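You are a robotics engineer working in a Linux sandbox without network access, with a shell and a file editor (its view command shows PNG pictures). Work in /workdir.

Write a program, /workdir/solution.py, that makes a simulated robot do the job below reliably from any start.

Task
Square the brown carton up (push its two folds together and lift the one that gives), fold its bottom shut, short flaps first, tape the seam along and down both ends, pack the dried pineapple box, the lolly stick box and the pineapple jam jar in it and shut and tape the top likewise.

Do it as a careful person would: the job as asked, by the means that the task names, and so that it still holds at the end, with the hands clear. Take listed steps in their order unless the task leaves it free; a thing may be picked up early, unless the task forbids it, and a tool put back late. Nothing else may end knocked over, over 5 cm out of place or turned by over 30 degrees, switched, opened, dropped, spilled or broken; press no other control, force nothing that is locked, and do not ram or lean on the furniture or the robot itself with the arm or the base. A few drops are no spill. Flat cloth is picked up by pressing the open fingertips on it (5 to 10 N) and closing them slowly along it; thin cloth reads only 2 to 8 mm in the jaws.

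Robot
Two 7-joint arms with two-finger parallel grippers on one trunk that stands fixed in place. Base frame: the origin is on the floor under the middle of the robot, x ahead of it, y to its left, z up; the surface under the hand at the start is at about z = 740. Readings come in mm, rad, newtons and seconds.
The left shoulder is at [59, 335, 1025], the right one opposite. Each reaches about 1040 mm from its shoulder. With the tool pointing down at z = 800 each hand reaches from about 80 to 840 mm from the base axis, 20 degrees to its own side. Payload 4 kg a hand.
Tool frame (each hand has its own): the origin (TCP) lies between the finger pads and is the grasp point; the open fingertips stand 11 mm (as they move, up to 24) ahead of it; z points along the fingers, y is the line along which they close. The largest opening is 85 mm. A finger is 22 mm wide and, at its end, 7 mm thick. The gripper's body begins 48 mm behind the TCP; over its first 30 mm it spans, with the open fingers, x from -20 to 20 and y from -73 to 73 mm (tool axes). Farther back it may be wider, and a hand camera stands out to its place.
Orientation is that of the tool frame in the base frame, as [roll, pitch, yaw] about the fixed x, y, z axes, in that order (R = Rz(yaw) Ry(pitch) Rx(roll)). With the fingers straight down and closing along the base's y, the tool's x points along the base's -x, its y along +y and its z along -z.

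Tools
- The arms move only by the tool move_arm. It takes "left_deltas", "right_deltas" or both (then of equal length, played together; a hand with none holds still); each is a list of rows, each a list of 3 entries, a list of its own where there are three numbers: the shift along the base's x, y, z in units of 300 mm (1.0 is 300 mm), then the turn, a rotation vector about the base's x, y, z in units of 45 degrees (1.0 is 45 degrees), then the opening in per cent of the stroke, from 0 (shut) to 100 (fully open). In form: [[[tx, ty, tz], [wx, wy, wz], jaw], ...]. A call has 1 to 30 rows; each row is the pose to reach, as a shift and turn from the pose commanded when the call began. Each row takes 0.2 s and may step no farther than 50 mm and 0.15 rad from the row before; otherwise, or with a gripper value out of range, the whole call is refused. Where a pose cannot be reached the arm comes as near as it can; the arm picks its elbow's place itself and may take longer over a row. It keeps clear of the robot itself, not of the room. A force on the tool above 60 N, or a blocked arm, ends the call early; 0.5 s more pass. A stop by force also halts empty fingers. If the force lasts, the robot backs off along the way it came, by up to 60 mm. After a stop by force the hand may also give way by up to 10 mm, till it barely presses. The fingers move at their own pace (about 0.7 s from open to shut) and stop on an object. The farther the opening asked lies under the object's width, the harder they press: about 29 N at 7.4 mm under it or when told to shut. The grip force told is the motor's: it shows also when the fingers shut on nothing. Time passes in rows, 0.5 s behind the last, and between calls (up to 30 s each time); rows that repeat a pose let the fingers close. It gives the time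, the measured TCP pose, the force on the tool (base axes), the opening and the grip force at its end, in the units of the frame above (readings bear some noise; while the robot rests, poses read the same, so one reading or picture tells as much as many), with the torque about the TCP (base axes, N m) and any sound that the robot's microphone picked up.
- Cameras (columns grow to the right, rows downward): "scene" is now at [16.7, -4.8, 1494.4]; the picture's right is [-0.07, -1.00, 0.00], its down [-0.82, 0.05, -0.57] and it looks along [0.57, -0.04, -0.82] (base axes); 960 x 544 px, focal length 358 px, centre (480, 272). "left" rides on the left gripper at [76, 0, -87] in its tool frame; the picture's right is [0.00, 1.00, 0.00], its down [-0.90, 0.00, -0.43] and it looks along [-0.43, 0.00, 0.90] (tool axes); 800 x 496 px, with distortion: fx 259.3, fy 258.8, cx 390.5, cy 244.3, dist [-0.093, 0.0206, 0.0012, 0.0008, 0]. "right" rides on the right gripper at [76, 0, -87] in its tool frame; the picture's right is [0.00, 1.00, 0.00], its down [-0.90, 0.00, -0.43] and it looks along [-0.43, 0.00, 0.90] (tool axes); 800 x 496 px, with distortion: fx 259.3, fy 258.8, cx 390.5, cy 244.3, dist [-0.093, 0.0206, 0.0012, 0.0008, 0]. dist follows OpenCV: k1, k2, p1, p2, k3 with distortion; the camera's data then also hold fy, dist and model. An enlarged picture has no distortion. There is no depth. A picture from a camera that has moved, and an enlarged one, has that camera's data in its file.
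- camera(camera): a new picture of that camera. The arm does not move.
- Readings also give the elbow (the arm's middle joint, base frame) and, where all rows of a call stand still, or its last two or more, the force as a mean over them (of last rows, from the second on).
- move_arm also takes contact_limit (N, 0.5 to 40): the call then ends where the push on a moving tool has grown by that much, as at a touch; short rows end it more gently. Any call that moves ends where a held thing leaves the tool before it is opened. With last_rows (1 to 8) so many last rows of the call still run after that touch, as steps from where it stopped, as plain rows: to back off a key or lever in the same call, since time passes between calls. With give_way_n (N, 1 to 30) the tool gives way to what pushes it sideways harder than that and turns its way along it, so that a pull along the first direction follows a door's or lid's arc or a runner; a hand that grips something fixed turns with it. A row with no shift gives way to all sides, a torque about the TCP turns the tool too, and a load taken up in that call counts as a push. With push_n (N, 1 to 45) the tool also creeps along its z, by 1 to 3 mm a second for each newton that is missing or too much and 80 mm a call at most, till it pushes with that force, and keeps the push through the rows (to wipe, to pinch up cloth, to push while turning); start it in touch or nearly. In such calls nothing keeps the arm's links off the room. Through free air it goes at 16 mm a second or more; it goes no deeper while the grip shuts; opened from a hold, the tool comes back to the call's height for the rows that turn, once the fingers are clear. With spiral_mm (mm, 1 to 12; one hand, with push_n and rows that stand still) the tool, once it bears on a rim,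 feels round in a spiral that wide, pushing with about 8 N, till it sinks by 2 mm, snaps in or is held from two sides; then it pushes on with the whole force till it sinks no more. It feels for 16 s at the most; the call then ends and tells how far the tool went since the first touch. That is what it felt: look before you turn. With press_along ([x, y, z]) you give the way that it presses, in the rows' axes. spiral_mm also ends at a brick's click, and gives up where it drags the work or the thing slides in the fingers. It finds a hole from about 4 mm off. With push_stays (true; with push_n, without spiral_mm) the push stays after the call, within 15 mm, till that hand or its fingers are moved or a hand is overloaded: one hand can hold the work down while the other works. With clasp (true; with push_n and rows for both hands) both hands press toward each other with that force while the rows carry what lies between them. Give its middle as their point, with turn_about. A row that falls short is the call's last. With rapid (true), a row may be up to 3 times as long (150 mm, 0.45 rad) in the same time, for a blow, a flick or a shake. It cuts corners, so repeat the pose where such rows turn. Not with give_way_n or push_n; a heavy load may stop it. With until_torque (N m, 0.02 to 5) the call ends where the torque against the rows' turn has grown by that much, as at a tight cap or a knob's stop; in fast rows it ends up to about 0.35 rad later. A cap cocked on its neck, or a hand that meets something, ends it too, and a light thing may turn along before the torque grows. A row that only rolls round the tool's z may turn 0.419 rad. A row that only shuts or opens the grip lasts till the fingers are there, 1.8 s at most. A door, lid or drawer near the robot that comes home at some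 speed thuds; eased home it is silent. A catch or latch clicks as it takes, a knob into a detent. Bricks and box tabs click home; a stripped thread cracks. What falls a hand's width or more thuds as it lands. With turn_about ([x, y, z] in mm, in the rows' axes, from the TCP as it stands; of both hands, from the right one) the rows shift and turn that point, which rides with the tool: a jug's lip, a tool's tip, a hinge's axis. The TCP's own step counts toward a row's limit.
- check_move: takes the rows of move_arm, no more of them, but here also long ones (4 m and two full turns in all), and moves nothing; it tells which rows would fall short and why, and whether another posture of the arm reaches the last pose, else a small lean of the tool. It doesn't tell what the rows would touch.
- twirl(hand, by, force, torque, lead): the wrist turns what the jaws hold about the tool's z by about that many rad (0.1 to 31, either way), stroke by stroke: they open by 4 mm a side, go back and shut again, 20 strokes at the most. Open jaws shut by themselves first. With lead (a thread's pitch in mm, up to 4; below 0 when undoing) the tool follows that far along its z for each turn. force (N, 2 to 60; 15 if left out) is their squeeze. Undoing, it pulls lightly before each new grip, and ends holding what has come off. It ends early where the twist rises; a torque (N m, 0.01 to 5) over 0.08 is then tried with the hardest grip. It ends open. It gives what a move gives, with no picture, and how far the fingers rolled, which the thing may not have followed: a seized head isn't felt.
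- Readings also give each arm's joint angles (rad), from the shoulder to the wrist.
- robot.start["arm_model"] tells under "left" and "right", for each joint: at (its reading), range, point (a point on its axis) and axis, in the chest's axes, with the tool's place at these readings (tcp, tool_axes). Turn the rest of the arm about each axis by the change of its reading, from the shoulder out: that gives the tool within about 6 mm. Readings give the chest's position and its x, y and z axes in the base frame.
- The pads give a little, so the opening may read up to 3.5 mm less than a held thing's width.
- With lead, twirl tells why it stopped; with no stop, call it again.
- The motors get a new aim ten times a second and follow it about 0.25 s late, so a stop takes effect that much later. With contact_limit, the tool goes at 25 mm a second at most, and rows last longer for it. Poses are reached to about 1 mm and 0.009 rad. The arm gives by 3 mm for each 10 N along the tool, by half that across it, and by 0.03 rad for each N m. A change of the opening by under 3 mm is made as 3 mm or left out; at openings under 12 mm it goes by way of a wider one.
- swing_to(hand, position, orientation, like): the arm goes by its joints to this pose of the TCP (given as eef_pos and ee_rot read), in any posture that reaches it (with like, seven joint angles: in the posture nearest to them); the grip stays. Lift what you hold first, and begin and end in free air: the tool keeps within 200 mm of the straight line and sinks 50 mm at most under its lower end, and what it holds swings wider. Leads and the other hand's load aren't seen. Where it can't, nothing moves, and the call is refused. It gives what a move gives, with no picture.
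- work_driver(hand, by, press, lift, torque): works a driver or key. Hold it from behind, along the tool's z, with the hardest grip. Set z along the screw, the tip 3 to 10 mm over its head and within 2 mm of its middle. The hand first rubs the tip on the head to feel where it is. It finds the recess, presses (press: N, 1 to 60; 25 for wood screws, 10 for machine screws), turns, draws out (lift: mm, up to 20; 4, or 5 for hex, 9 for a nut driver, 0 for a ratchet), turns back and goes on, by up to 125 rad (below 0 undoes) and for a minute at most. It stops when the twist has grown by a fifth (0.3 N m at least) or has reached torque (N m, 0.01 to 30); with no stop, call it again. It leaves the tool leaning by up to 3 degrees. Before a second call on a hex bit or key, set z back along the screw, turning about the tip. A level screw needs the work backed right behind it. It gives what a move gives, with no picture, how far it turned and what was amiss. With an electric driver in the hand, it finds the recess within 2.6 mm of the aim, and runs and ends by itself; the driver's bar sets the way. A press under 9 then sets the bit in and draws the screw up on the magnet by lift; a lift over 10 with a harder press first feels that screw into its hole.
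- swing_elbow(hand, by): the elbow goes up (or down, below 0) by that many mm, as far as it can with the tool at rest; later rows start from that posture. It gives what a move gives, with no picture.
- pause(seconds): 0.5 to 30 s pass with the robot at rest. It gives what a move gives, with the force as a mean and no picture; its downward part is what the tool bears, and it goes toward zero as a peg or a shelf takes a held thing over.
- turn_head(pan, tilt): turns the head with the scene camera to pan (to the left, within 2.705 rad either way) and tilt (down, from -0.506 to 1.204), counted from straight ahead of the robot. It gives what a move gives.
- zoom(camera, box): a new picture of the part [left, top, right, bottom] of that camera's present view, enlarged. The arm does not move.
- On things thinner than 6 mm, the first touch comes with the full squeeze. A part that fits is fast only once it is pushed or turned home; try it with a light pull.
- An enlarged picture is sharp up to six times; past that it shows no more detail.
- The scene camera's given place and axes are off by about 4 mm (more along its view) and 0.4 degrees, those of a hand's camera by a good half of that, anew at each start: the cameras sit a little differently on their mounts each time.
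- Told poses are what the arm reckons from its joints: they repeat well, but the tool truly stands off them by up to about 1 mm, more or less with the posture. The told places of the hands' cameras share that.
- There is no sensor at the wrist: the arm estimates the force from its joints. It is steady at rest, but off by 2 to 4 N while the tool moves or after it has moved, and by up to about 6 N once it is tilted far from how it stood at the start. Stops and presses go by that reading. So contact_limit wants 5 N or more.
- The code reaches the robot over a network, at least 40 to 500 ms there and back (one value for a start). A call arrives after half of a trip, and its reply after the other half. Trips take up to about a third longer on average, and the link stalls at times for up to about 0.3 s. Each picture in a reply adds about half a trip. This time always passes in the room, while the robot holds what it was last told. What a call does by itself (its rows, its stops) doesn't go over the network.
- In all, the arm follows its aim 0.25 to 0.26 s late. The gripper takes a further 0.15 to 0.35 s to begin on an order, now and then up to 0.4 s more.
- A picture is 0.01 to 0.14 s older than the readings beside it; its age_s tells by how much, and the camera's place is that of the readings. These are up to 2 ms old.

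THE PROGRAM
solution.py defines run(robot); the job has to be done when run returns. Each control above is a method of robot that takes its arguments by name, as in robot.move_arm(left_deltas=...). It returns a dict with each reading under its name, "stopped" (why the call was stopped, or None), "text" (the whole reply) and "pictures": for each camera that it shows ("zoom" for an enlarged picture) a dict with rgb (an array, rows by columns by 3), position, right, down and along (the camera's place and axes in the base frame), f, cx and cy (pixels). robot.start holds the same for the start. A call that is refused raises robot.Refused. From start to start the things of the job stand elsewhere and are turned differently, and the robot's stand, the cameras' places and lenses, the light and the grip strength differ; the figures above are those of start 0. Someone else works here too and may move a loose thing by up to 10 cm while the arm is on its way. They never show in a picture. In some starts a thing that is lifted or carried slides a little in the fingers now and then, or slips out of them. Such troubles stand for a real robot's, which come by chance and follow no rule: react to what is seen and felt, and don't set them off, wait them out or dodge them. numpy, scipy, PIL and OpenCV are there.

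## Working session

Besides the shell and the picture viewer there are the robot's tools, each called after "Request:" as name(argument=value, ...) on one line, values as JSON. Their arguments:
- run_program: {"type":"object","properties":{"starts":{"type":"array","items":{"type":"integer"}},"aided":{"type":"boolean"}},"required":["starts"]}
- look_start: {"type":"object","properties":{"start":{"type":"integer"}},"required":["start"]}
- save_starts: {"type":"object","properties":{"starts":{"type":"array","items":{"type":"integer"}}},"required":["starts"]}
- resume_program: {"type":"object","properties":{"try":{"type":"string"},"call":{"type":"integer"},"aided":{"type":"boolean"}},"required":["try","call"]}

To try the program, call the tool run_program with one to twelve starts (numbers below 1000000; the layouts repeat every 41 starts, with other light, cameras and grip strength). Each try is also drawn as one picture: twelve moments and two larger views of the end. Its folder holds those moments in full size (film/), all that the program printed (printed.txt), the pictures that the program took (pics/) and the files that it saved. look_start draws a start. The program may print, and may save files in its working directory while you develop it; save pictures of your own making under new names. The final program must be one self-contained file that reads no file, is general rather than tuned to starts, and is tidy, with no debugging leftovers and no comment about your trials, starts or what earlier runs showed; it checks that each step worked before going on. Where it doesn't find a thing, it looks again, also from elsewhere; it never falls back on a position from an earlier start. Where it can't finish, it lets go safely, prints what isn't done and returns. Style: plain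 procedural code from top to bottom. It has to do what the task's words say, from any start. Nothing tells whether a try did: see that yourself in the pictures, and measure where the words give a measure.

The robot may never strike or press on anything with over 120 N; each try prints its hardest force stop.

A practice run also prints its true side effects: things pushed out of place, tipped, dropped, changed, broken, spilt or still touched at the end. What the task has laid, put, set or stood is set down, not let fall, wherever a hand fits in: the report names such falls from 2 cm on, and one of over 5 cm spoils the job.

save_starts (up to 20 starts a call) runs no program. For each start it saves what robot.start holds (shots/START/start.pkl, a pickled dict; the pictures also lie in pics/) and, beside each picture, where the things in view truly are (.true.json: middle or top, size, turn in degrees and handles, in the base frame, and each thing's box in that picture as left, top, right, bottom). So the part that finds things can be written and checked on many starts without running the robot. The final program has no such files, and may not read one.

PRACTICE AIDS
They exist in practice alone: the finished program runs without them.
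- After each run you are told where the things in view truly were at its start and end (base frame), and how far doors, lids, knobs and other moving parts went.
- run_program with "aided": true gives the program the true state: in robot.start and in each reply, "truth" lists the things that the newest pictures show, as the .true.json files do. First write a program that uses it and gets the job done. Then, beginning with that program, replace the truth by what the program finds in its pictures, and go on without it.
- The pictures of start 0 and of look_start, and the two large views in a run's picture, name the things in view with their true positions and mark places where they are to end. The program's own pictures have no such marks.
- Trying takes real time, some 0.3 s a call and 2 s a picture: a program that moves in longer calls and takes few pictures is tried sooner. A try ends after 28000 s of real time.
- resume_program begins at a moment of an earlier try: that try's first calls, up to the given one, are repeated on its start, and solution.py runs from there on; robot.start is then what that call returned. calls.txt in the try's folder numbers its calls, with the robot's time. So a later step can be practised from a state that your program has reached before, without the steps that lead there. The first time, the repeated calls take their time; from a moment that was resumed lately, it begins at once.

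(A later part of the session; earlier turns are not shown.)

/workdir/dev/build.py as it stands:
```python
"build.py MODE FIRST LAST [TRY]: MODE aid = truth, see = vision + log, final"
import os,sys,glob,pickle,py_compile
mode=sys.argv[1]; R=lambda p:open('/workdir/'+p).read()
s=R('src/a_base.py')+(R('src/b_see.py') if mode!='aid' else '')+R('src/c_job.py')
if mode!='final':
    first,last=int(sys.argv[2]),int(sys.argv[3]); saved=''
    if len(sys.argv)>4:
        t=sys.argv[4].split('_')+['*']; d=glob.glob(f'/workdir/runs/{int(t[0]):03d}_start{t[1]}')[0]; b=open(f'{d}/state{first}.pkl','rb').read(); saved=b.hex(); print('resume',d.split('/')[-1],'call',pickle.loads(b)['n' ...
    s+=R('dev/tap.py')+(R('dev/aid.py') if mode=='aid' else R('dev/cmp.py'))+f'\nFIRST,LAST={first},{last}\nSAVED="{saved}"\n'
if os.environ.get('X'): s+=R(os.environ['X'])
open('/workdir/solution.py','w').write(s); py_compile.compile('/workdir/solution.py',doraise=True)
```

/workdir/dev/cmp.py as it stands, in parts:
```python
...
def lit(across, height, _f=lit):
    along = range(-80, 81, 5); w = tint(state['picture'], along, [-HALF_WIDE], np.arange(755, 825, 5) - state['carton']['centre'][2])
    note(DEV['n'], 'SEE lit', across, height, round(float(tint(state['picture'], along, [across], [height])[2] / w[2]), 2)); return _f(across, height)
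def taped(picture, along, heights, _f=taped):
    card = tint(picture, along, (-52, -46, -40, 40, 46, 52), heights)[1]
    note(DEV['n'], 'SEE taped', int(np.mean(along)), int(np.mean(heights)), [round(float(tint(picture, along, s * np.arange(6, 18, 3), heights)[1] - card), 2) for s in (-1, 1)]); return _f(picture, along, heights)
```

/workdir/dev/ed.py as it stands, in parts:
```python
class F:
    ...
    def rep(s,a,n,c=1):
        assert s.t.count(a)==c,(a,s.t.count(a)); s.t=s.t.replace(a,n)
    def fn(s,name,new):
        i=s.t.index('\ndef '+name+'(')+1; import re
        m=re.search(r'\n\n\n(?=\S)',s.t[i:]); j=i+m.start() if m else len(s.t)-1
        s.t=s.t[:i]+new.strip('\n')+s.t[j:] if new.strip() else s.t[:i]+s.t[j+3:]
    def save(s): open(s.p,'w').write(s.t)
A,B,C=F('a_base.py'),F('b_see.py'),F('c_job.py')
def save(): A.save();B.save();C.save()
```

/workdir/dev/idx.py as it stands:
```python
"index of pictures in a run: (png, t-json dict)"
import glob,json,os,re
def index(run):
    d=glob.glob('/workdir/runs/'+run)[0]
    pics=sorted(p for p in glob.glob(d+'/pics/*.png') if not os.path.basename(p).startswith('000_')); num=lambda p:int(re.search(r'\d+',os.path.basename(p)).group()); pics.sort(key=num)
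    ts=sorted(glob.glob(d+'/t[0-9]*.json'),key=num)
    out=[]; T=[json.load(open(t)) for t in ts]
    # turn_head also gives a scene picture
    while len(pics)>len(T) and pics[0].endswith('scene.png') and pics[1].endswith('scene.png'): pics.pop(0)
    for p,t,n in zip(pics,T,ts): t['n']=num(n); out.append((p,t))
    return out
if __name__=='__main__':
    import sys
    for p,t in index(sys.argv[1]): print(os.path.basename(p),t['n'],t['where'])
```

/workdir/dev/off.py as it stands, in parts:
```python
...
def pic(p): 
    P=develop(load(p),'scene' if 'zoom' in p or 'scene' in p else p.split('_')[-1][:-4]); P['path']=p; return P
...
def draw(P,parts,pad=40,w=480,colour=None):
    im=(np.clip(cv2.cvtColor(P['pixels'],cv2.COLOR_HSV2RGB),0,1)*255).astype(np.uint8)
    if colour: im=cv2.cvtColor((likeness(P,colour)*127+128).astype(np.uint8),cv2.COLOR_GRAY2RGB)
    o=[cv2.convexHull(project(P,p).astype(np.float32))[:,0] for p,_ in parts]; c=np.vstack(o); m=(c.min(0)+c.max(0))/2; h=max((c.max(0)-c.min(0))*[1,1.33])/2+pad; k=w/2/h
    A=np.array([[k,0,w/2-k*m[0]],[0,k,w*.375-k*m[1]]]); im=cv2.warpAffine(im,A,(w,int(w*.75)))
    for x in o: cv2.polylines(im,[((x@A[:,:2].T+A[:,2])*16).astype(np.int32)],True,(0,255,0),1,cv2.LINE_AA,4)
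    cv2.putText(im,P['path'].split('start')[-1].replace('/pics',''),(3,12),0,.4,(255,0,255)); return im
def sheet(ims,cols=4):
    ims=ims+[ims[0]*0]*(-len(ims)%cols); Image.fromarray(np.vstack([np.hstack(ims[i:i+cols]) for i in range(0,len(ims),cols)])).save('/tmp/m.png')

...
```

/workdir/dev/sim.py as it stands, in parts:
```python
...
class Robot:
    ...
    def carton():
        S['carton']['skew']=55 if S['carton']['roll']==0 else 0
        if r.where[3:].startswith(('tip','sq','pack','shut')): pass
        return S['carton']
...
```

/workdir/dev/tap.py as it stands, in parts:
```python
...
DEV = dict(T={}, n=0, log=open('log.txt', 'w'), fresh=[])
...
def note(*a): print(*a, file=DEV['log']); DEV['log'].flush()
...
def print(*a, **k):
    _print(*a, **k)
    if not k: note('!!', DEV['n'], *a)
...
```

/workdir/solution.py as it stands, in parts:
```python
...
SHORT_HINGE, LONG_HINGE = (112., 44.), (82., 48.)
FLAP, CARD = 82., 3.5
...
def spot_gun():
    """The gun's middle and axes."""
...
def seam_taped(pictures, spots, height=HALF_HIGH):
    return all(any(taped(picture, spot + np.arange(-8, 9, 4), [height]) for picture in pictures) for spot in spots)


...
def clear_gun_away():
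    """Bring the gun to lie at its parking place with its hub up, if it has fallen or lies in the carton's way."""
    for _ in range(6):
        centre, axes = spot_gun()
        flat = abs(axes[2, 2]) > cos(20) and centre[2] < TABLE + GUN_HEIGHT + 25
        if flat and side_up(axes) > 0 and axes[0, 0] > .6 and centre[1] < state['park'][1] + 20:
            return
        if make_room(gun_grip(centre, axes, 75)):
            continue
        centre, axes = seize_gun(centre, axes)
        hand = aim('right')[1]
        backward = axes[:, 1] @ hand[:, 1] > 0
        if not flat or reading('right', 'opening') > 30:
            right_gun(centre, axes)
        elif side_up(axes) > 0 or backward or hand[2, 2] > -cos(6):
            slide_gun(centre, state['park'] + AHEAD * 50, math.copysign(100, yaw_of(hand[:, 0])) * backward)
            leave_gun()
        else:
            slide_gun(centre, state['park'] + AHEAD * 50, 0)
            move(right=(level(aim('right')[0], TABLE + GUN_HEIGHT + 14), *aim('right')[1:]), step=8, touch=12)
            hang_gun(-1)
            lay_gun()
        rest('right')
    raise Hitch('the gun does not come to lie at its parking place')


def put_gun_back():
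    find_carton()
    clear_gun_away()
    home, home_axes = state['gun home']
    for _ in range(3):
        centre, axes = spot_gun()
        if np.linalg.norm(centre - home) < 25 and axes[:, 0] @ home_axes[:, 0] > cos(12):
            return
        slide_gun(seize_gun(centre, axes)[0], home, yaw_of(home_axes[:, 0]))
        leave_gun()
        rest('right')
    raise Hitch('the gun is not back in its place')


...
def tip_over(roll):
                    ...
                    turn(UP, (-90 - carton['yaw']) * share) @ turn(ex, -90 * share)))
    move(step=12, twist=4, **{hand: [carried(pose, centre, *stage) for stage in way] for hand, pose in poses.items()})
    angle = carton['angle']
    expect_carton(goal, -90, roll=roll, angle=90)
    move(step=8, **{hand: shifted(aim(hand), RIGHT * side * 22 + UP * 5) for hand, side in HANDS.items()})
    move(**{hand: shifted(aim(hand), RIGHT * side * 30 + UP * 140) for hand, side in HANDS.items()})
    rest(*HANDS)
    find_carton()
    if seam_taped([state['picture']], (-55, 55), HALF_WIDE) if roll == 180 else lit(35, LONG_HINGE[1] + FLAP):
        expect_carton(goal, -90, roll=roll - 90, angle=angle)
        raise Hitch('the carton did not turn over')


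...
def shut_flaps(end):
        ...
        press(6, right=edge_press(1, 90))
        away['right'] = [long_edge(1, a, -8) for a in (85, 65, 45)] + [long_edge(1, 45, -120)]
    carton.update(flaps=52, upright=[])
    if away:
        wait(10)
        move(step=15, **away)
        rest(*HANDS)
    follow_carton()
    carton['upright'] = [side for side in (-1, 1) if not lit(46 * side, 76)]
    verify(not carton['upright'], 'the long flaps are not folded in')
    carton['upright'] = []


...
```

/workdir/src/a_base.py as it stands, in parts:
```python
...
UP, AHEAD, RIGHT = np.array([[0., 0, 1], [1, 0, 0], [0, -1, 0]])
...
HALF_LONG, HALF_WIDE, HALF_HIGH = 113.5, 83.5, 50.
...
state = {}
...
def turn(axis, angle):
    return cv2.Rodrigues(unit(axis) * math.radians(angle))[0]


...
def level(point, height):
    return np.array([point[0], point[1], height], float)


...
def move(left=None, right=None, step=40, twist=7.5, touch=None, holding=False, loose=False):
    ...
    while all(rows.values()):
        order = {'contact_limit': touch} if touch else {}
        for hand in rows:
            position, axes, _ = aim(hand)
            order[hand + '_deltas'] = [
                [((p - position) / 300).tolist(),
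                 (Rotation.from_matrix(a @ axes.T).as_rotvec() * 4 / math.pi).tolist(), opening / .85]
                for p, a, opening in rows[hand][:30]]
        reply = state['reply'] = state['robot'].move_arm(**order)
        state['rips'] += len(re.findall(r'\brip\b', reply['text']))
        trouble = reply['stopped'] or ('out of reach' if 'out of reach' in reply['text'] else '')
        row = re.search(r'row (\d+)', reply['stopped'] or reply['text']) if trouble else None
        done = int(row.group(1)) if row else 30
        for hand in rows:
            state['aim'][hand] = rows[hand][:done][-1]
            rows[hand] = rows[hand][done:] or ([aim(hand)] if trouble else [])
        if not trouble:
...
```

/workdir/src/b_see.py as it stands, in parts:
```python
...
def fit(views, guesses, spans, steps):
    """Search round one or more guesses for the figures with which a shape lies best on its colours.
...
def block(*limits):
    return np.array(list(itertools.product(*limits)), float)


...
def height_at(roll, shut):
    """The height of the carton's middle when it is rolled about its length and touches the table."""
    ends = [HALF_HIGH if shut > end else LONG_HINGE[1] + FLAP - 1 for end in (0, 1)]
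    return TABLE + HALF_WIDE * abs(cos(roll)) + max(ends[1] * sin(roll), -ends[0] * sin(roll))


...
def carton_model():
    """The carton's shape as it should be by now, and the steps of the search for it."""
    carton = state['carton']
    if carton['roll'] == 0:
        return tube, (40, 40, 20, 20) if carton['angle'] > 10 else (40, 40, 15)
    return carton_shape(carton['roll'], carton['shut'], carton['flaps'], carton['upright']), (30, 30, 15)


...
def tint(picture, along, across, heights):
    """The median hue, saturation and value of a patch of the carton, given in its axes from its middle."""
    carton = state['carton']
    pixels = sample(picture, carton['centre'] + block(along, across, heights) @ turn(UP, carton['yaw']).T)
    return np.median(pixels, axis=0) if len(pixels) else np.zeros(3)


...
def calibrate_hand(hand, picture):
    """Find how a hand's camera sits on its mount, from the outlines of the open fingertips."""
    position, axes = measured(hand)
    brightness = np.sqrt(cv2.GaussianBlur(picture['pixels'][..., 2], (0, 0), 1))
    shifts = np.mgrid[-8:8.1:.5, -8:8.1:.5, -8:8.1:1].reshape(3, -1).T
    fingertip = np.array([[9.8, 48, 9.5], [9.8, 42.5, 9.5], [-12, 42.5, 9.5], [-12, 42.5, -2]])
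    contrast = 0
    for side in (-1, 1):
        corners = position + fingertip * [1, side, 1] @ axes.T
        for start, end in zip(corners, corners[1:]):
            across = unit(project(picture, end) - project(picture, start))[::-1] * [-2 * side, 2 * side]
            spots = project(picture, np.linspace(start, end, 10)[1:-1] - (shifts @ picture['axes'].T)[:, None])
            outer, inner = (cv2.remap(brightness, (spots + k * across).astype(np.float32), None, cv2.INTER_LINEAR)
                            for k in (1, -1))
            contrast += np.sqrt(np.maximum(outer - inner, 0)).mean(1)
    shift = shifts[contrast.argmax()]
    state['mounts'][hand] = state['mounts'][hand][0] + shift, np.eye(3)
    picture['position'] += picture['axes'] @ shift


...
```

View /workdir/runs/070_start301/film.png

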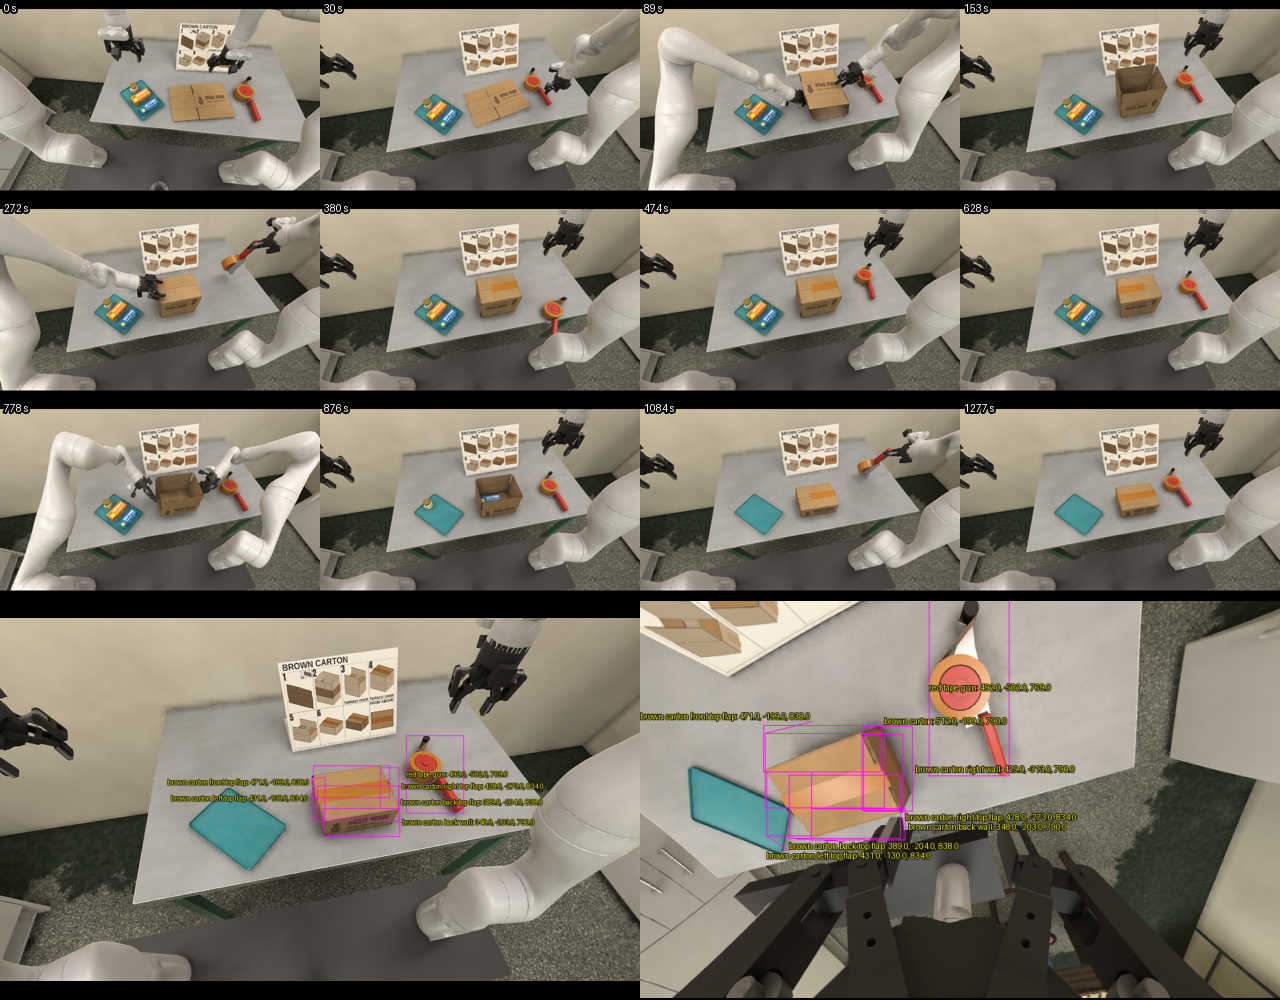

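```bash
cd /workdir; awk '$2>235 && $2<480' runs/070_start301/calls.txt | tr '\n' ';' | sed 's/move_arm/m/g; s/ s / /g'; echo; ls runs/070_start301/pics | grep png | awk -F_ '$1>120 && $1<260' | tr '\n' ' '; ls runs/070_start301 runs/070_start301/film
```

```text
97 235.2 zoom;98 237.9 m;99 238.1 camera;100 240.4 m;101 243.8 m;102 245.5 m;103 247.5 m;104 248.8 m;105 256.2 m;106 259.2 m;107 260.4 m;108 260.5 camera;109 262.2 m;110 263.5 m;111 264.6 m;112 264.7 camera;113 265.1 zoom;114 269.1 m;115 269.2 zoom;116 272.2 m;117 275.3 m;118 275.5 camera;119 279.4 m;120 282.1 m;121 283.5 m;122 288.3 m;123 291.5 m;124 292.4 m;125 294.6 m;126 298.7 m;127 298.9 zoom;128 299.1 zoom;129 299.4 camera;130 301.8 zoom;131 302.1 camera;132 303.0 zoom;133 304.8 m;134 304.9 camera;135 306.5 m;136 308.7 m;137 308.8 camera;138 311.5 m;139 328.4 m;140 332.0 m;141 332.9 m;142 337.0 m;143 339.3 m;144 339.4 zoom;145 339.7 zoom;146 340.1 camera;147 342.4 zoom;148 342.7 camera;149 343.6 zoom;150 345.5 m;151 345.6 camera;152 347.9 m;153 349.9 m;154 350.0 camera;155 352.8 m;156 370.0 m;157 372.9 m;158 373.7 m;159 377.1 m;160 379.5 m;161 379.6 zoom;162 379.9 zoom;163 380.2 camera;164 382.7 zoom;165 383.0 camera;166 383.9 zoom;167 386.4 m;168 386.5 camera;169 388.8 m;170 391.6 m;171 391.7 camera;172 394.4 m;173 411.6 m;174 414.5 m;175 415.3 m;176 418.7 m;177 421.1 m;178 421.2 zoom;179 421.5 zoom;180 421.8 camera;181 424.3 zoom;182 424.6 camera;183 425.5 zoom;184 427.9 m;185 428.1 camera;186 429.6 m;187 431.6 m;188 431.9 camera;189 433.9 m;190 450.6 m;191 454.0 m;192 456.5 m;193 460.3 m;194 467.0 m;195 468.2 m;196 469.6 m;197 471.4 m;198 473.2 m;199 473.3 zoom;200 473.6 camera;201 475.8 zoom;202 476.1 zoom;203 476.3 zoom;204 479.3 m;205 479.4 camera;
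121_zoom.png 122_zoom.png 125_right.png 135_right.png 139_right.png 140_zoom.png 142_zoom.png 146_right.png 156_zoom.png 157_zoom.png 158_scene.png 159_zoom.png 160_scene.png 161_zoom.png 163_right.png 166_right.png 174_zoom.png 175_zoom.png 176_scene.png 177_zoom.png 178_scene.png 179_zoom.png 181_right.png 184_right.png 192_zoom.png 193_zoom.png 194_scene.png 195_zoom.png 196_scene.png 197_zoom.png 199_right.png 202_right.png 210_zoom.png 211_zoom.png 212_scene.png 213_zoom.png 214_scene.png 215_zoom.png 217_right.png 220_right.png 232_zoom.png 233_scene.png 234_zoom.png 235_zoom.png 236_zoom.png 238_right.png 248_right.png 252_right.png 253_zoom.png 255_zoom.png 258_right.png runs/070_start301:
calls.txt
film
film.png
pics
printed.txt
solution.py

runs/070_start301/film:
00_0s.png
01_30s.png
02_89s.png
03_153s.png
04_272s.png
05_380s.png
06_474s.png
07_628s.png
08_778s.png
09_876s.png
10_1084s.png
11_1277s.png
```

```bash
cd /workdir; cat dev/mont.py; python3 - <<'E'
from PIL import Image
d='/workdir/runs/070_start301/pics/'
ns=['146_right','156_zoom','161_zoom','163_right','166_right','179_zoom','181_right','184_right','197_zoom','199_right','215_zoom','220_right']
W,H=426,264
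im=Image.new('RGB',(W*3,H*4))
for k,n in enumerate(ns): im.paste(Image.open(d+n+'.png').convert('RGB').resize((W,H)),(k%3*W,k//3*H))
im.save('/tmp/m.png')
E
```

```text
import sys
from PIL import Image, ImageDraw
def mont(files,out,cols=2,w=800):
    ims=[Image.open(f).convert('RGB') for f in files]
    ims=[i.resize((w,int(i.height*w/i.width)),Image.LANCZOS) for i in ims]
    h=max(i.height for i in ims); rows=(len(ims)+cols-1)//cols
    M=Image.new('RGB',(w*cols,h*rows))
    for k,(i,f) in enumerate(zip(ims,files)):
        M.paste(i,((k%cols)*w,(k//cols)*h)); ImageDraw.Draw(M).text(((k%cols)*w+3,(k//cols)*h+3),f.split('/')[-1],fill=(255,255,0))
    M.save(out)
if __name__=='__main__':
    mont(sys.argv[3:],'/tmp/m.png',int(sys.argv[1]),int(sys.argv[2]))
```

View /tmp/m.png

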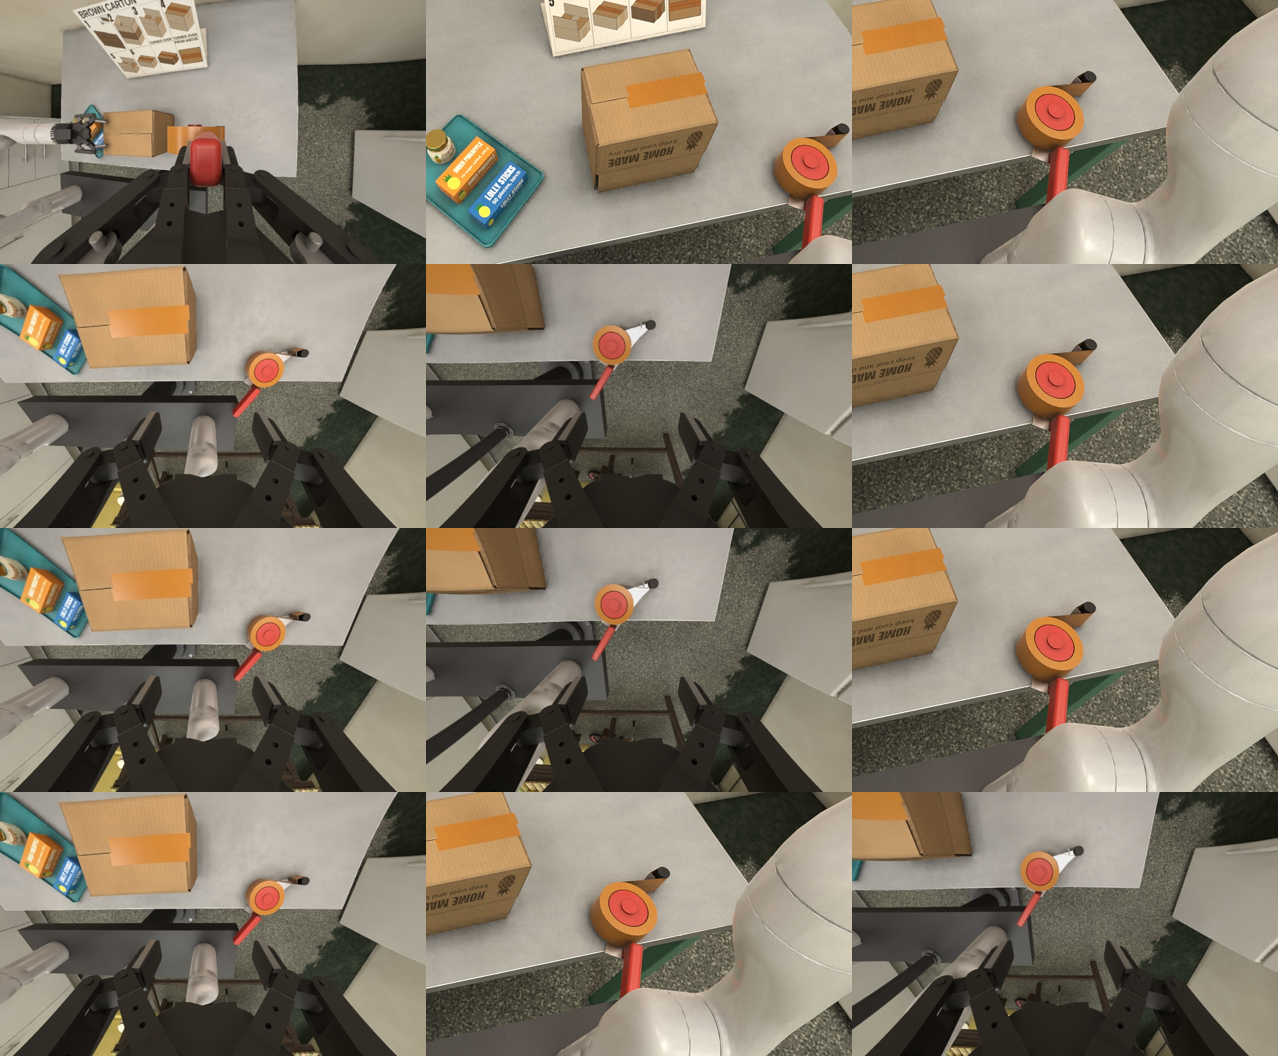

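```bash
cd /workdir; awk '$2>150 && $2<340' runs/070_start338/calls.txt | tr '\n' ';' | sed 's/move_arm/m/g; s/ s / /g'; echo; ls runs/070_start338/pics | grep png | awk -F_ '$1>70 && $1<170' | tr '\n' ' '
```

```text
66 151.9 swing_to;67 154.7 swing_to;68 156.6 swing_to;69 156.7 zoom;70 156.9 zoom;71 160.4 m;72 160.6 zoom;73 163.2 m;74 168.2 m;75 171.2 m;76 174.4 m;77 181.0 m;78 182.8 m;79 186.1 m;80 186.2 zoom;81 193.3 m;82 195.9 m;83 199.1 m;84 203.3 m;85 206.3 m;86 206.4 zoom;87 213.3 m;88 215.8 m;89 226.4 pause;90 230.0 m;91 233.9 m;92 236.9 swing_to;93 237.1 zoom;94 238.0 m;95 238.1 zoom;96 241.8 m;97 241.8 zoom;98 248.8 m;99 251.2 m;100 261.8 pause;101 265.4 m;102 268.0 m;103 268.1 zoom;104 269.2 m;105 269.3 zoom;106 273.8 m;107 273.9 zoom;108 280.8 m;109 283.2 m;110 293.8 pause;111 297.2 m;112 299.1 m;113 299.2 zoom;114 299.4 zoom;115 299.6 zoom;116 299.9 zoom;117 300.2 zoom;118 302.4 m;119 302.5 camera;120 304.9 m;121 308.3 m;122 309.7 m;123 311.7 m;124 313.0 m;125 319.6 m;126 322.8 m;127 324.1 m;128 324.5 camera;129 324.9 zoom;130 329.1 m;131 329.2 zoom;132 332.1 m;133 335.3 m;134 335.4 camera;135 339.4 m;
071_zoom.png 074_zoom.png 090_zoom.png 091_zoom.png 093_zoom.png 104_zoom.png 112_zoom.png 120_zoom.png 122_zoom.png 125_zoom.png 132_zoom.png 134_zoom.png 136_zoom.png 144_zoom.png 145_zoom.png 146_zoom.png 147_zoom.png 148_zoom.png 150_right.png 160_right.png 161_zoom.png 163_zoom.png 167_right.png 
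```

```bash
cd /workdir; cat > /tmp/t.py <<'E'
exec(open('/workdir/dev/off.py').read())
d='/workdir/runs/070_start338/pics/'
ims=[]
state['carton']=dict(angle=90,roll=90,shut=1,flaps=52,upright=[])
for n in ('120_zoom','132_zoom','144_zoom'):
    P=pic(d+n+'.png'); sh=carton_model()[0]
    f,q=fit([(P,sh)],(430,-230,-90),(60,60,15),(30,30,15))
    state['carton'].update(centre=level(f,height_at(90,1)),yaw=f[2]); state['picture']=P
    along=range(-80,81,5)
    wall=tint(P,along,[-HALF_WIDE],np.arange(755,825,5)-state['carton']['centre'][2])
    print(n,f,q,wall*100,[tint(P,along,[46*s],[76])[2]/wall[2] for s in(-1,1)])
    im=draw(P,sh(*f)+[(state['carton']['centre']+block((-80,80),(46*s-.5,46*s+.5),[76])@turn(UP,f[2]).T,0) for s in(-1,1)],w=426)
    ims.append(im)
sheet(ims,3)
E
python3 /tmp/t.py
```

```text
120_zoom [ 443.1 -216.2  -90.4] 0.9572282725044218 [3387.4   42.5   45.4] [np.float32(1.4158947), np.float32(1.215474)]
132_zoom [ 442.2 -216.3  -89.6] 0.9560140178606625 [3400.    42.4   45. ] [np.float32(1.4201221), np.float32(1.2249948)]
144_zoom [ 441.4 -217.   -89.7] 0.9545244208643444 [3404.7   42.4   45.1] [np.float32(1.4158721), np.float32(1.2252278)]
```

View /tmp/m.png

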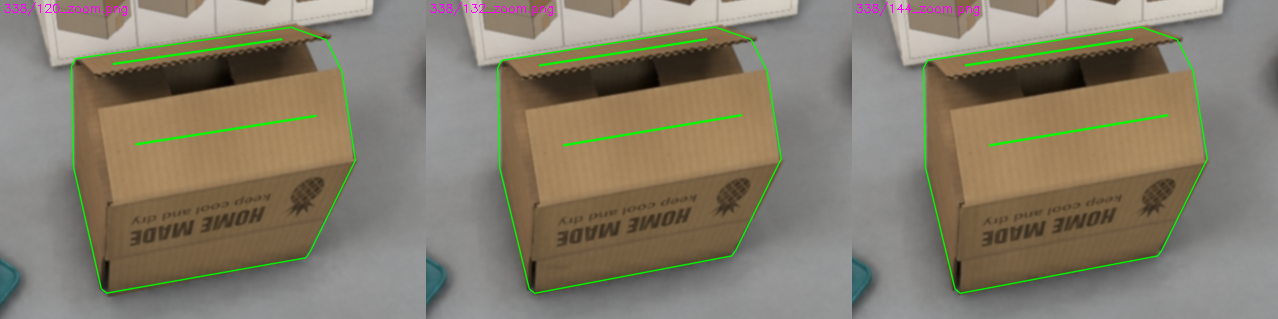

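```bash
cd /workdir; cat dev/idx.py; cat dev/cmp.py | head -60; cat dev/xmiss.py; ls runs | awk -F_ '$1>=60' | tr '\n' ' '
```

```text
"index of pictures in a run: (png, t-json dict)"
import glob,json,os,re
def index(run):
    d=glob.glob('/workdir/runs/'+run)[0]
    pics=sorted(p for p in glob.glob(d+'/pics/*.png') if not os.path.basename(p).startswith('000_')); num=lambda p:int(re.search(r'\d+',os.path.basename(p)).group()); pics.sort(key=num)
    ts=sorted(glob.glob(d+'/t[0-9]*.json'),key=num)
    out=[]; T=[json.load(open(t)) for t in ts]
    # turn_head also gives a scene picture
    while len(pics)>len(T) and pics[0].endswith('scene.png') and pics[1].endswith('scene.png'): pics.pop(0)
    for p,t,n in zip(pics,T,ts): t['n']=num(n); out.append((p,t))
    return out
if __name__=='__main__':
    import sys
    for p,t in index(sys.argv[1]): print(os.path.basename(p),t['n'],t['where'])


# ================= logging of what vision finds (development only)
def truth_of(who, f):
    T = DEV['T']
    try:
        if 'hang' in who:
            g = T['red tape gun']; p, R = measured('right'); c = np.array(g['centre']); d = unit(c - np.array(g['handles'][0])); w = unit(np.cross(d, -R[:, 1])); u = turn(w, -10.) @ d
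            return np.array([math.degrees(math.atan2(u @ R[:, 2], u @ R[:, 0])), u @ (p - c), w @ (p - c)])
        if 'gun' in who: g = T['red tape gun']; t = [*g['centre'][:2], g['yaw']] if len(f) < 4 else [*g['handles'][0][:2], g['yaw'], g['handles'][0][2], 0, g['tilt']]
        elif 'tray' in who: g = T['teal goods tray']; t = [*g['centre'][:2], g['yaw']]
        elif 'good' in who or 'pack' in who and 'carton' not in who and 'unmoved' not in who: g = min((T[n] for n in SIZES), key=lambda g: np.linalg.norm(g['centre'][:2] - f[:2])); t = [*g['centre'][:2], g['yaw']]
        else: c, y, a, _ = true_box(); t = [*c[:2], y, a]
        t = np.array((list(t) + [0, 0, 0])[:len(f)], float); t[2:3] = f[2:3] + wrap(t[2:3] - f[2:3], 180); return t
    except KeyError: return None
def _fit(*a, _f=fit):
    f, q = _f(*a); who = ' '.join([x.name for x in traceback.extract_stack()[:-1] if x.filename.endswith('solution.py') and x.name not in ('run', 'carry_out', 'seek', '<genexpr>', 'straight_carton', 'logged')][-2:]); t = truth_of(who, f)
    note(DEV['n'], 'FIT', who, f, f'q{q:.2f}', '' if t is None else f'err{f - t}'); return f, q
fit = _fit
def watch(f):
    def logged(*a):
        r = f(*a); note(DEV['n'], 'SEE', f.__name__, r); return r
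    return logged
def lit(across, height, _f=lit):
    along = range(-80, 81, 5); w = tint(state['picture'], along, [-HALF_WIDE], np.arange(755, 825, 5) - state['carton']['centre'][2])
    note(DEV['n'], 'SEE lit', across, height, round(float(tint(state['picture'], along, [across], [height])[2] / w[2]), 2)); return _f(across, height)
def taped(picture, along, heights, _f=taped):
    card = tint(picture, along, (-52, -46, -40, 40, 46, 52), heights)[1]
    note(DEV['n'], 'SEE taped', int(np.mean(along)), int(np.mean(heights)), [round(float(tint(picture, along, s * np.arange(6, 18, 3), heights)[1] - card), 2) for s in (-1, 1)]); return _f(picture, along, heights)

# ---- deliberate miss of a long flap's edge on the first attempt
def edge_press(side, last, _f=edge_press):
    way = _f(side, last)
    plan = [{1: -19}, {-1: 19}][int(state['station'][1] < -210)]
    if state['attempt'] == 0 and side in plan:
        print('MISS', side, plan[side]); way = [shifted(p, carton_frame()[2] * plan[side]) for p in way]
    return way
060_start101 061_start101 062_start102 062_start104 063_start123 063_start124 063_start126 063_start127 063_start128 063_start129 063_start130 063_start131 063_start132 063_start133 064_start134 064_start135 064_start136 064_start137 065_start138 065_start157 065_start175 065_start177 066_start139 066_start147 066_start148 066_start150 066_start151 066_start152 066_start154 066_start155 066_start156 066_start160 066_start162 067_start123 067_start125 067_start126 067_start133 067_start141 067_start148 068_start133 068_start134 068_start148 069_start216 069_start218 069_start235 070_start299 070_start301 070_start302 070_start312 070_start321 070_start322 070_start325 070_start328 070_start329 070_start338 
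```

```bash
cd /workdir; for k in "46 76" "-46 76" "35 130"; do echo "== $k"; grep -H "SEE lit $k" runs/0[56]*/log.txt | sed 's/runs.//; s/_start/:/; s/.log.txt//' | awk '{split($1,a,":"); print $NF, a[1]"_"a[2]}' | sort -n | awk '{a[NR]=$0} END{for(i=1;i<=NR;i++) if(i<=12||i>NR-5) printf "%s | ",a[i]; print "n="NR}'; done
```

```text
== 46 76
0.27 067_123 | 0.78 066_148 | 0.81 068_148 | 0.91 067_133 | 1.04 068_133 | 1.1 068_134 | 1.31 064_136 | 1.34 068_133 | 1.39 063_133 | 1.39 065_175 | 1.39 066_150 | 1.4 063_133 | 2.64 066_152 | 2.66 063_127 | 2.68 053_101 | 2.76 063_131 | 2.89 066_154 | n=88
== -46 76
1.42 068_133 | 1.43 068_133 | 1.47 066_156 | 1.49 064_136 | 1.53 065_175 | 1.53 067_133 | 1.54 063_133 | 1.55 067_133 | 1.56 063_133 | 1.56 063_133 | 1.56 066_162 | 1.57 064_137 | 2.44 063_127 | 2.46 063_131 | 2.53 053_101 | 2.61 066_152 | 2.62 066_154 | n=88
== 35 130
0.76 063_126 | 0.77 067_126 | 0.8 065_177 | 0.8 066_156 | 0.81 064_137 | 0.82 053_104 | 0.83 062_104 | 0.84 066_151 | 0.86 063_128 | 0.87 053_102 | 0.87 062_102 | 0.87 069_235 | 1.11 065_175 | 1.11 066_162 | 1.17 066_152 | 1.17 066_154 | 1.18 053_101 | n=89
```

```bash
cd /workdir; cat dev/ed.py; cat > /tmp/e.py <<'E'
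exec(open('/workdir/dev/ed.py').read())
B.fn('lit','''def brightness(across, height):
    """How bright a strip along the top of the carton last seen is, to its near wall: card that faces up is brighter."""
    along = range(-80, 81, 5)
    wall = tint(state['picture'], along, [-HALF_WIDE], np.arange(755, 825, 5) - state['carton']['centre'][2])
    return tint(state['picture'], along, [across], [height])[2] / max(wall[2], .01)


def upright_flaps():
    """Which of the long flaps of the carton last seen are not folded in."""
    near, far = brightness(-46, 76), brightness(46, 76)
    return [-1] * int(near < 1.23) + [1] * int(far < max(1.16, .6 * near))
''')
C.rep("""    carton['upright'] = [side for side in (-1, 1) if not lit(46 * side, 76)]
""","""    carton['upright'] = upright_flaps()
""")
C.rep("""    if seam_taped([state['picture']], (-55, 55), HALF_WIDE) if roll == 180 else lit(35, LONG_HINGE[1] + FLAP):
""","""    if (seam_taped([state['picture']], (-55, 55), HALF_WIDE) if roll == 180
            else brightness(35, LONG_HINGE[1] + FLAP) > 1.27):
""")
C.rep('''if it has fallen or lies in the carton's way."""
    for _ in range(6):
''','''if it has fallen or lies in the carton's way.

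    Once the hand has laid it there, the head's less exact view of it is given more slack.
    """
    for slack in (20, 42, 42, 42, 42, 42):
''')
C.rep("centre[1] < state['park'][1] + 20:","centre[1] < state['park'][1] + slack:")
C.rep('''    for _ in range(3):
        centre, axes = spot_gun()
        if np.linalg.norm(centre - home) < 25 and''','''    for slack in (20, 32, 40):
        centre, axes = spot_gun()
        if np.linalg.norm(centre - home) < slack and''')
save()
E
python3 /tmp/e.py; python3 - <<'E'
s=open('/workdir/dev/cmp.py').read()
a=s.index('def lit('); b=s.index('def taped(')
s=s[:a]+'''def brightness(across, height, _f=brightness):
    r = _f(across, height); note(DEV['n'], 'SEE lit', across, height, round(float(r), 2)); return r
'''+s[b:]
open('/workdir/dev/cmp.py','w').write(s)
E
python3 dev/build.py final; python3 dev/lint.py; grep -n "lit(" solution.py; python3 dev/build.py see 0 17
```

```text
class F:
    def __init__(s,p): s.p='/workdir/src/'+p; s.t=open(s.p).read()
    def rep(s,a,n,c=1):
        assert s.t.count(a)==c,(a,s.t.count(a)); s.t=s.t.replace(a,n)
    def fn(s,name,new):
        i=s.t.index('\ndef '+name+'(')+1; import re
        m=re.search(r'\n\n\n(?=\S)',s.t[i:]); j=i+m.start() if m else len(s.t)-1
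        s.t=s.t[:i]+new.strip('\n')+s.t[j:] if new.strip() else s.t[:i]+s.t[j+3:]
    def save(s): open(s.p,'w').write(s.t)
A,B,C=F('a_base.py'),F('b_see.py'),F('c_job.py')
def save(): A.save();B.save();C.save()
lines 1552 long []
unused top ['run']
calibrate_hand unused set() undefined set() shadows {'brightness'}
keys Counter({'carton': 25, 'seen': 11, 'picture': 11, 'robot': 9, 'held': 9, 'park': 8, 'reply': 7, 'station': 7, 'doubts': 5, 'mounts': 5, 'aim': 4, 'attempt': 4, 'gun home': 4, 'rips': 3, 'view': 2, 'arm_model': 1, 'gun taken': 1, 'homes': 1})
[]
212:            raise Hitch(trouble.split(';')[0])
365:    hue, saturation, value = cv2.split(picture['pixels'])
```

```bash
cd /workdir; cat > /tmp/e.py <<'E'
exec(open('/workdir/dev/ed.py').read())
B.rep("    brightness = np.sqrt(cv2","    shade = np.sqrt(cv2")
B.rep("cv2.remap(brightness, (spots","cv2.remap(shade, (spots")
save()
E
python3 /tmp/e.py; python3 dev/build.py final; python3 dev/lint.py | head -3; python3 dev/build.py see 0 17
```

```text
lines 1552 long []
unused top ['run']
keys Counter({'carton': 25, 'seen': 11, 'picture': 11, 'robot': 9, 'held': 9, 'park': 8, 'reply': 7, 'station': 7, 'doubts': 5, 'mounts': 5, 'aim': 4, 'attempt': 4, 'gun home': 4, 'rips': 3, 'view': 2, 'arm_model': 1, 'gun taken': 1, 'homes': 1})
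```

Request:
run_program(starts=[321,338], aided=true)

```text
start 321: the program ran to its end; ended at 1404 s after 573 calls; force stops 0; side effects: none; picture: runs/071_start321/film.png
truly, at the start (base frame, mm): brown carton middle [469.0, -222.0, 742.0], turned -97.0 degrees; dried pineapple box middle [499.0, 65.0, 764.0], turned -152.0 degrees; brown carton inside top [427.0, -216.0, 823.0], turned -97.0 degrees; lolly stick box middle [460.0, 140.0, 759.0], turned -152.0 degrees; pineapple jam jar middle [536.0, -6.0, 774.0], turned -152.0 degrees; brown carton back top flap middle [536.0, -392.0, 751.0], turned to 0.0 degrees (shut 90.0, open 0.0); brown carton back wall middle [448.0, -380.0, 751.0], turned to 178.0 degrees (shut 90.0, open 0.0); brown carton front top flap middle [557.0, -233.0, 742.0], turned to 0.0 degrees (shut 90.0, open 0.0); brown carton left top flap middle [557.0, -203.0, 748.0], turned to 0.0 degrees (shut 90.0, open 0.0); brown carton back bottom flap middle [360.0, -369.0, 751.0], turned to 0.0 degrees (shut 90.0, open 0.0); red tape gun middle [493.0, -583.0, 769.0], turned 18.0 degrees; brown carton left wall middle [473.0, -192.0, 748.0], turned to 2.0 degrees (shut 90.0, open 0.0); teal goods tray middle [496.0, 69.0, 745.0], turned -152.0 degrees; carton leaflet middle [815.0, -275.0, 873.0], turned -96.0 degrees; brown carton front bottom flap middle [381.0, -210.0, 742.0], turned to 0.0 degrees (shut 90.0, open 0.0); brown carton left bottom flap middle [389.0, -181.0, 748.0], turned to 0.0 degrees (shut 90.0, open 0.0)
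truly, at the end (base frame, mm): brown carton middle [512.0, -255.0, 790.0], turned -90.0 degrees; dried pineapple box middle [429.0, -294.0, 767.0], turned -89.0 degrees; lolly stick box middle [429.0, -295.0, 802.0], turned -89.0 degrees; pineapple jam jar middle [427.0, -190.0, 773.0], turned -33.0 degrees; brown carton right top flap middle [428.0, -329.0, 834.0], turned to 90.0 degrees (shut 90.0, open 0.0); brown carton right wall middle [430.0, -370.0, 790.0], turned to 87.7 degrees (shut 90.0, open 0.0); brown carton back top flap middle [389.0, -261.0, 838.0], turned to 90.3 degrees (shut 90.0, open 0.0); brown carton front top flap middle [471.0, -255.0, 838.0], turned to 90.3 degrees (shut 90.0, open 0.0); red tape gun middle [492.0, -582.0, 769.0], turned 19.0 degrees; brown carton left top flap middle [431.0, -187.0, 834.0], turned to 90.0 degrees (shut 90.0, open 0.0); brown carton back wall middle [348.0, -261.0, 790.0], turned to 92.3 degrees (shut 90.0, open 0.0); brown carton right bottom flap middle [428.0, -329.0, 745.0], turned to 89.7 degrees (shut 90.0, open 0.0); brown carton back bottom flap middle [389.0, -261.0, 742.0], turned to 90.0 degrees (shut 90.0, open 0.0); brown carton left wall middle [430.0, -146.0, 790.0], turned to 87.7 degrees (shut 90.0, open 0.0); brown carton left bottom flap middle [431.0, -187.0, 745.0], turned to 89.7 degrees (shut 90.0, open 0.0)
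truly, parts that move: brown carton back top flap turns from 90 (shut) to 0 (open) degrees: 0 at the start, -0.2 to 90.3 on the way, 90.3 at the end; brown carton back wall turns from 90 (shut) to 0 (open) degrees: 178 at the start, 49.3 to 178 on the way, 92.3 at the end; brown carton front top flap turns from 90 (shut) to 0 (open) degrees: 0 at the start, -1.7 to 90.4 on the way, 90.3 at the end; brown carton left top flap turns from 90 (shut) to 0 (open) degrees: 0 at the start, 0 to 94.2 on the way, 90 at the end; brown carton back bottom flap turns from 90 (shut) to 0 (open) degrees: 0 at the start, 0 to 90.3 on the way, 90 at the end; brown carton left wall turns from 90 (shut) to 0 (open) degrees: 2 at the start, 2 to 130.7 on the way, 87.7 at the end; brown carton front bottom flap turns from 90 (shut) to 0 (open) degrees: 0 at the start, 0 to 90.4 on the way, 90 at the end; brown carton left bottom flap turns from 90 (shut) to 0 (open) degrees: 0 at the start, 0 to 94 on the way, 89.7 at the end
While trying to pack the pineapple jam jar: stopped in row 7 (left hand): the held thing left the tool
While trying to tape the top to one end: stopped in row 12 (right hand): the held thing left the tool
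== end 573 1403.5 C[ 430. -258.  790.] y-90 t90 p88 bb90 bt90 fb90 ft90 lb90 lt90 rb90 rt90

start 338: the program ran to its end; ended at 1048 s after 433 calls; force stops 0; side effects: none; picture: runs/071_start338/film.png
truly, at the start (base frame, mm): brown carton middle [450.0, -170.0, 742.0], turned -69.0 degrees; dried pineapple box middle [418.0, 131.0, 764.0], turned -46.0 degrees; brown carton inside top [410.0, -185.0, 823.0], turned -69.0 degrees; lolly stick box middle [357.0, 72.0, 759.0], turned -46.0 degrees; pineapple jam jar middle [475.0, 187.0, 774.0], turned -46.0 degrees; teal goods tray middle [414.0, 128.0, 745.0], turned -46.0 degrees; brown carton back bottom flap middle [424.0, -351.0, 751.0], turned to 0.0 degrees (shut 90.0, open 0.0); brown carton back wall middle [507.0, -319.0, 751.0], turned to 178.0 degrees (shut 90.0, open 0.0); brown carton back top flap middle [590.0, -288.0, 751.0], turned to -0.1 degrees (shut 90.0, open 0.0); brown carton front bottom flap middle [367.0, -202.0, 742.0], turned to -0.0 degrees (shut 90.0, open 0.0); brown carton left bottom flap middle [360.0, -173.0, 748.0], turned to 0.0 degrees (shut 90.0, open 0.0); brown carton left wall middle [439.0, -142.0, 748.0], turned to 2.0 degrees (shut 90.0, open 0.0); brown carton front top flap middle [533.0, -138.0, 742.0], turned to -0.0 degrees (shut 90.0, open 0.0); brown carton left top flap middle [518.0, -112.0, 748.0], turned to 0.0 degrees (shut 90.0, open 0.0); carton leaflet middle [759.0, -313.0, 873.0], turned -89.0 degrees; red tape gun middle [406.0, -589.0, 769.0], turned 10.0 degrees
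truly, at the end (base frame, mm): brown carton middle [511.0, -216.0, 790.0], turned -90.0 degrees; lolly stick box middle [425.0, -253.0, 802.0], turned 90.0 degrees; pineapple jam jar middle [427.0, -151.0, 777.0], turned 138.0 degrees; brown carton right top flap middle [427.0, -289.0, 834.0], turned to 90.0 degrees (shut 90.0, open 0.0); brown carton right wall middle [429.0, -330.0, 790.0], turned to 87.7 degrees (shut 90.0, open 0.0); brown carton back top flap middle [388.0, -221.0, 838.0], turned to 90.3 degrees (shut 90.0, open 0.0); brown carton front top flap middle [470.0, -215.0, 838.0], turned to 90.3 degrees (shut 90.0, open 0.0); red tape gun middle [409.0, -588.0, 769.0], turned 11.0 degrees; brown carton back wall middle [347.0, -221.0, 790.0], turned to 92.3 degrees (shut 90.0, open 0.0); brown carton left top flap middle [431.0, -147.0, 834.0], turned to 90.0 degrees (shut 90.0, open 0.0); carton leaflet middle [759.0, -313.0, 873.0], turned -89.0 degrees
truly, parts that move: brown carton back bottom flap turns from 90 (shut) to 0 (open) degrees: 0 at the start, -1.2 to 90.3 on the way, 90 at the end; brown carton back wall turns from 90 (shut) to 0 (open) degrees: 178 at the start, 50.2 to 178 on the way, 92.3 at the end; brown carton back top flap turns from 90 (shut) to 0 (open) degrees: -0.1 at the start, -1.2 to 90.3 on the way, 90.3 at the end; brown carton front bottom flap turns from 90 (shut) to 0 (open) degrees: -0 at the start, -0.9 to 90.4 on the way, 90 at the end; brown carton left bottom flap turns from 90 (shut) to 0 (open) degrees: 0 at the start, 0 to 94.3 on the way, 89.7 at the end; brown carton left wall turns from 90 (shut) to 0 (open) degrees: 2 at the start, 2 to 129.8 on the way, 87.7 at the end; brown carton front top flap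 turns from 90 (shut) to 0 (open) degrees: -0 at the start, -1.9 to 90.4 on the way, 90.3 at the end; brown carton left top flap turns from 90 (shut) to 0 (open) degrees: 0 at the start, 0 to 94 on the way, 90 at the end
== end 433 1047.7 C[ 429.  -218.5  790. ] y-90 t90 p88 bb90 bt90 fb90 ft90 lb90 lt90 rb90 rt90
```

```bash
cd /workdir; python3 dev/build.py final; cp solution.py final_v2.py; cp -r src src_ctx11a
```

```text
(no output)
```

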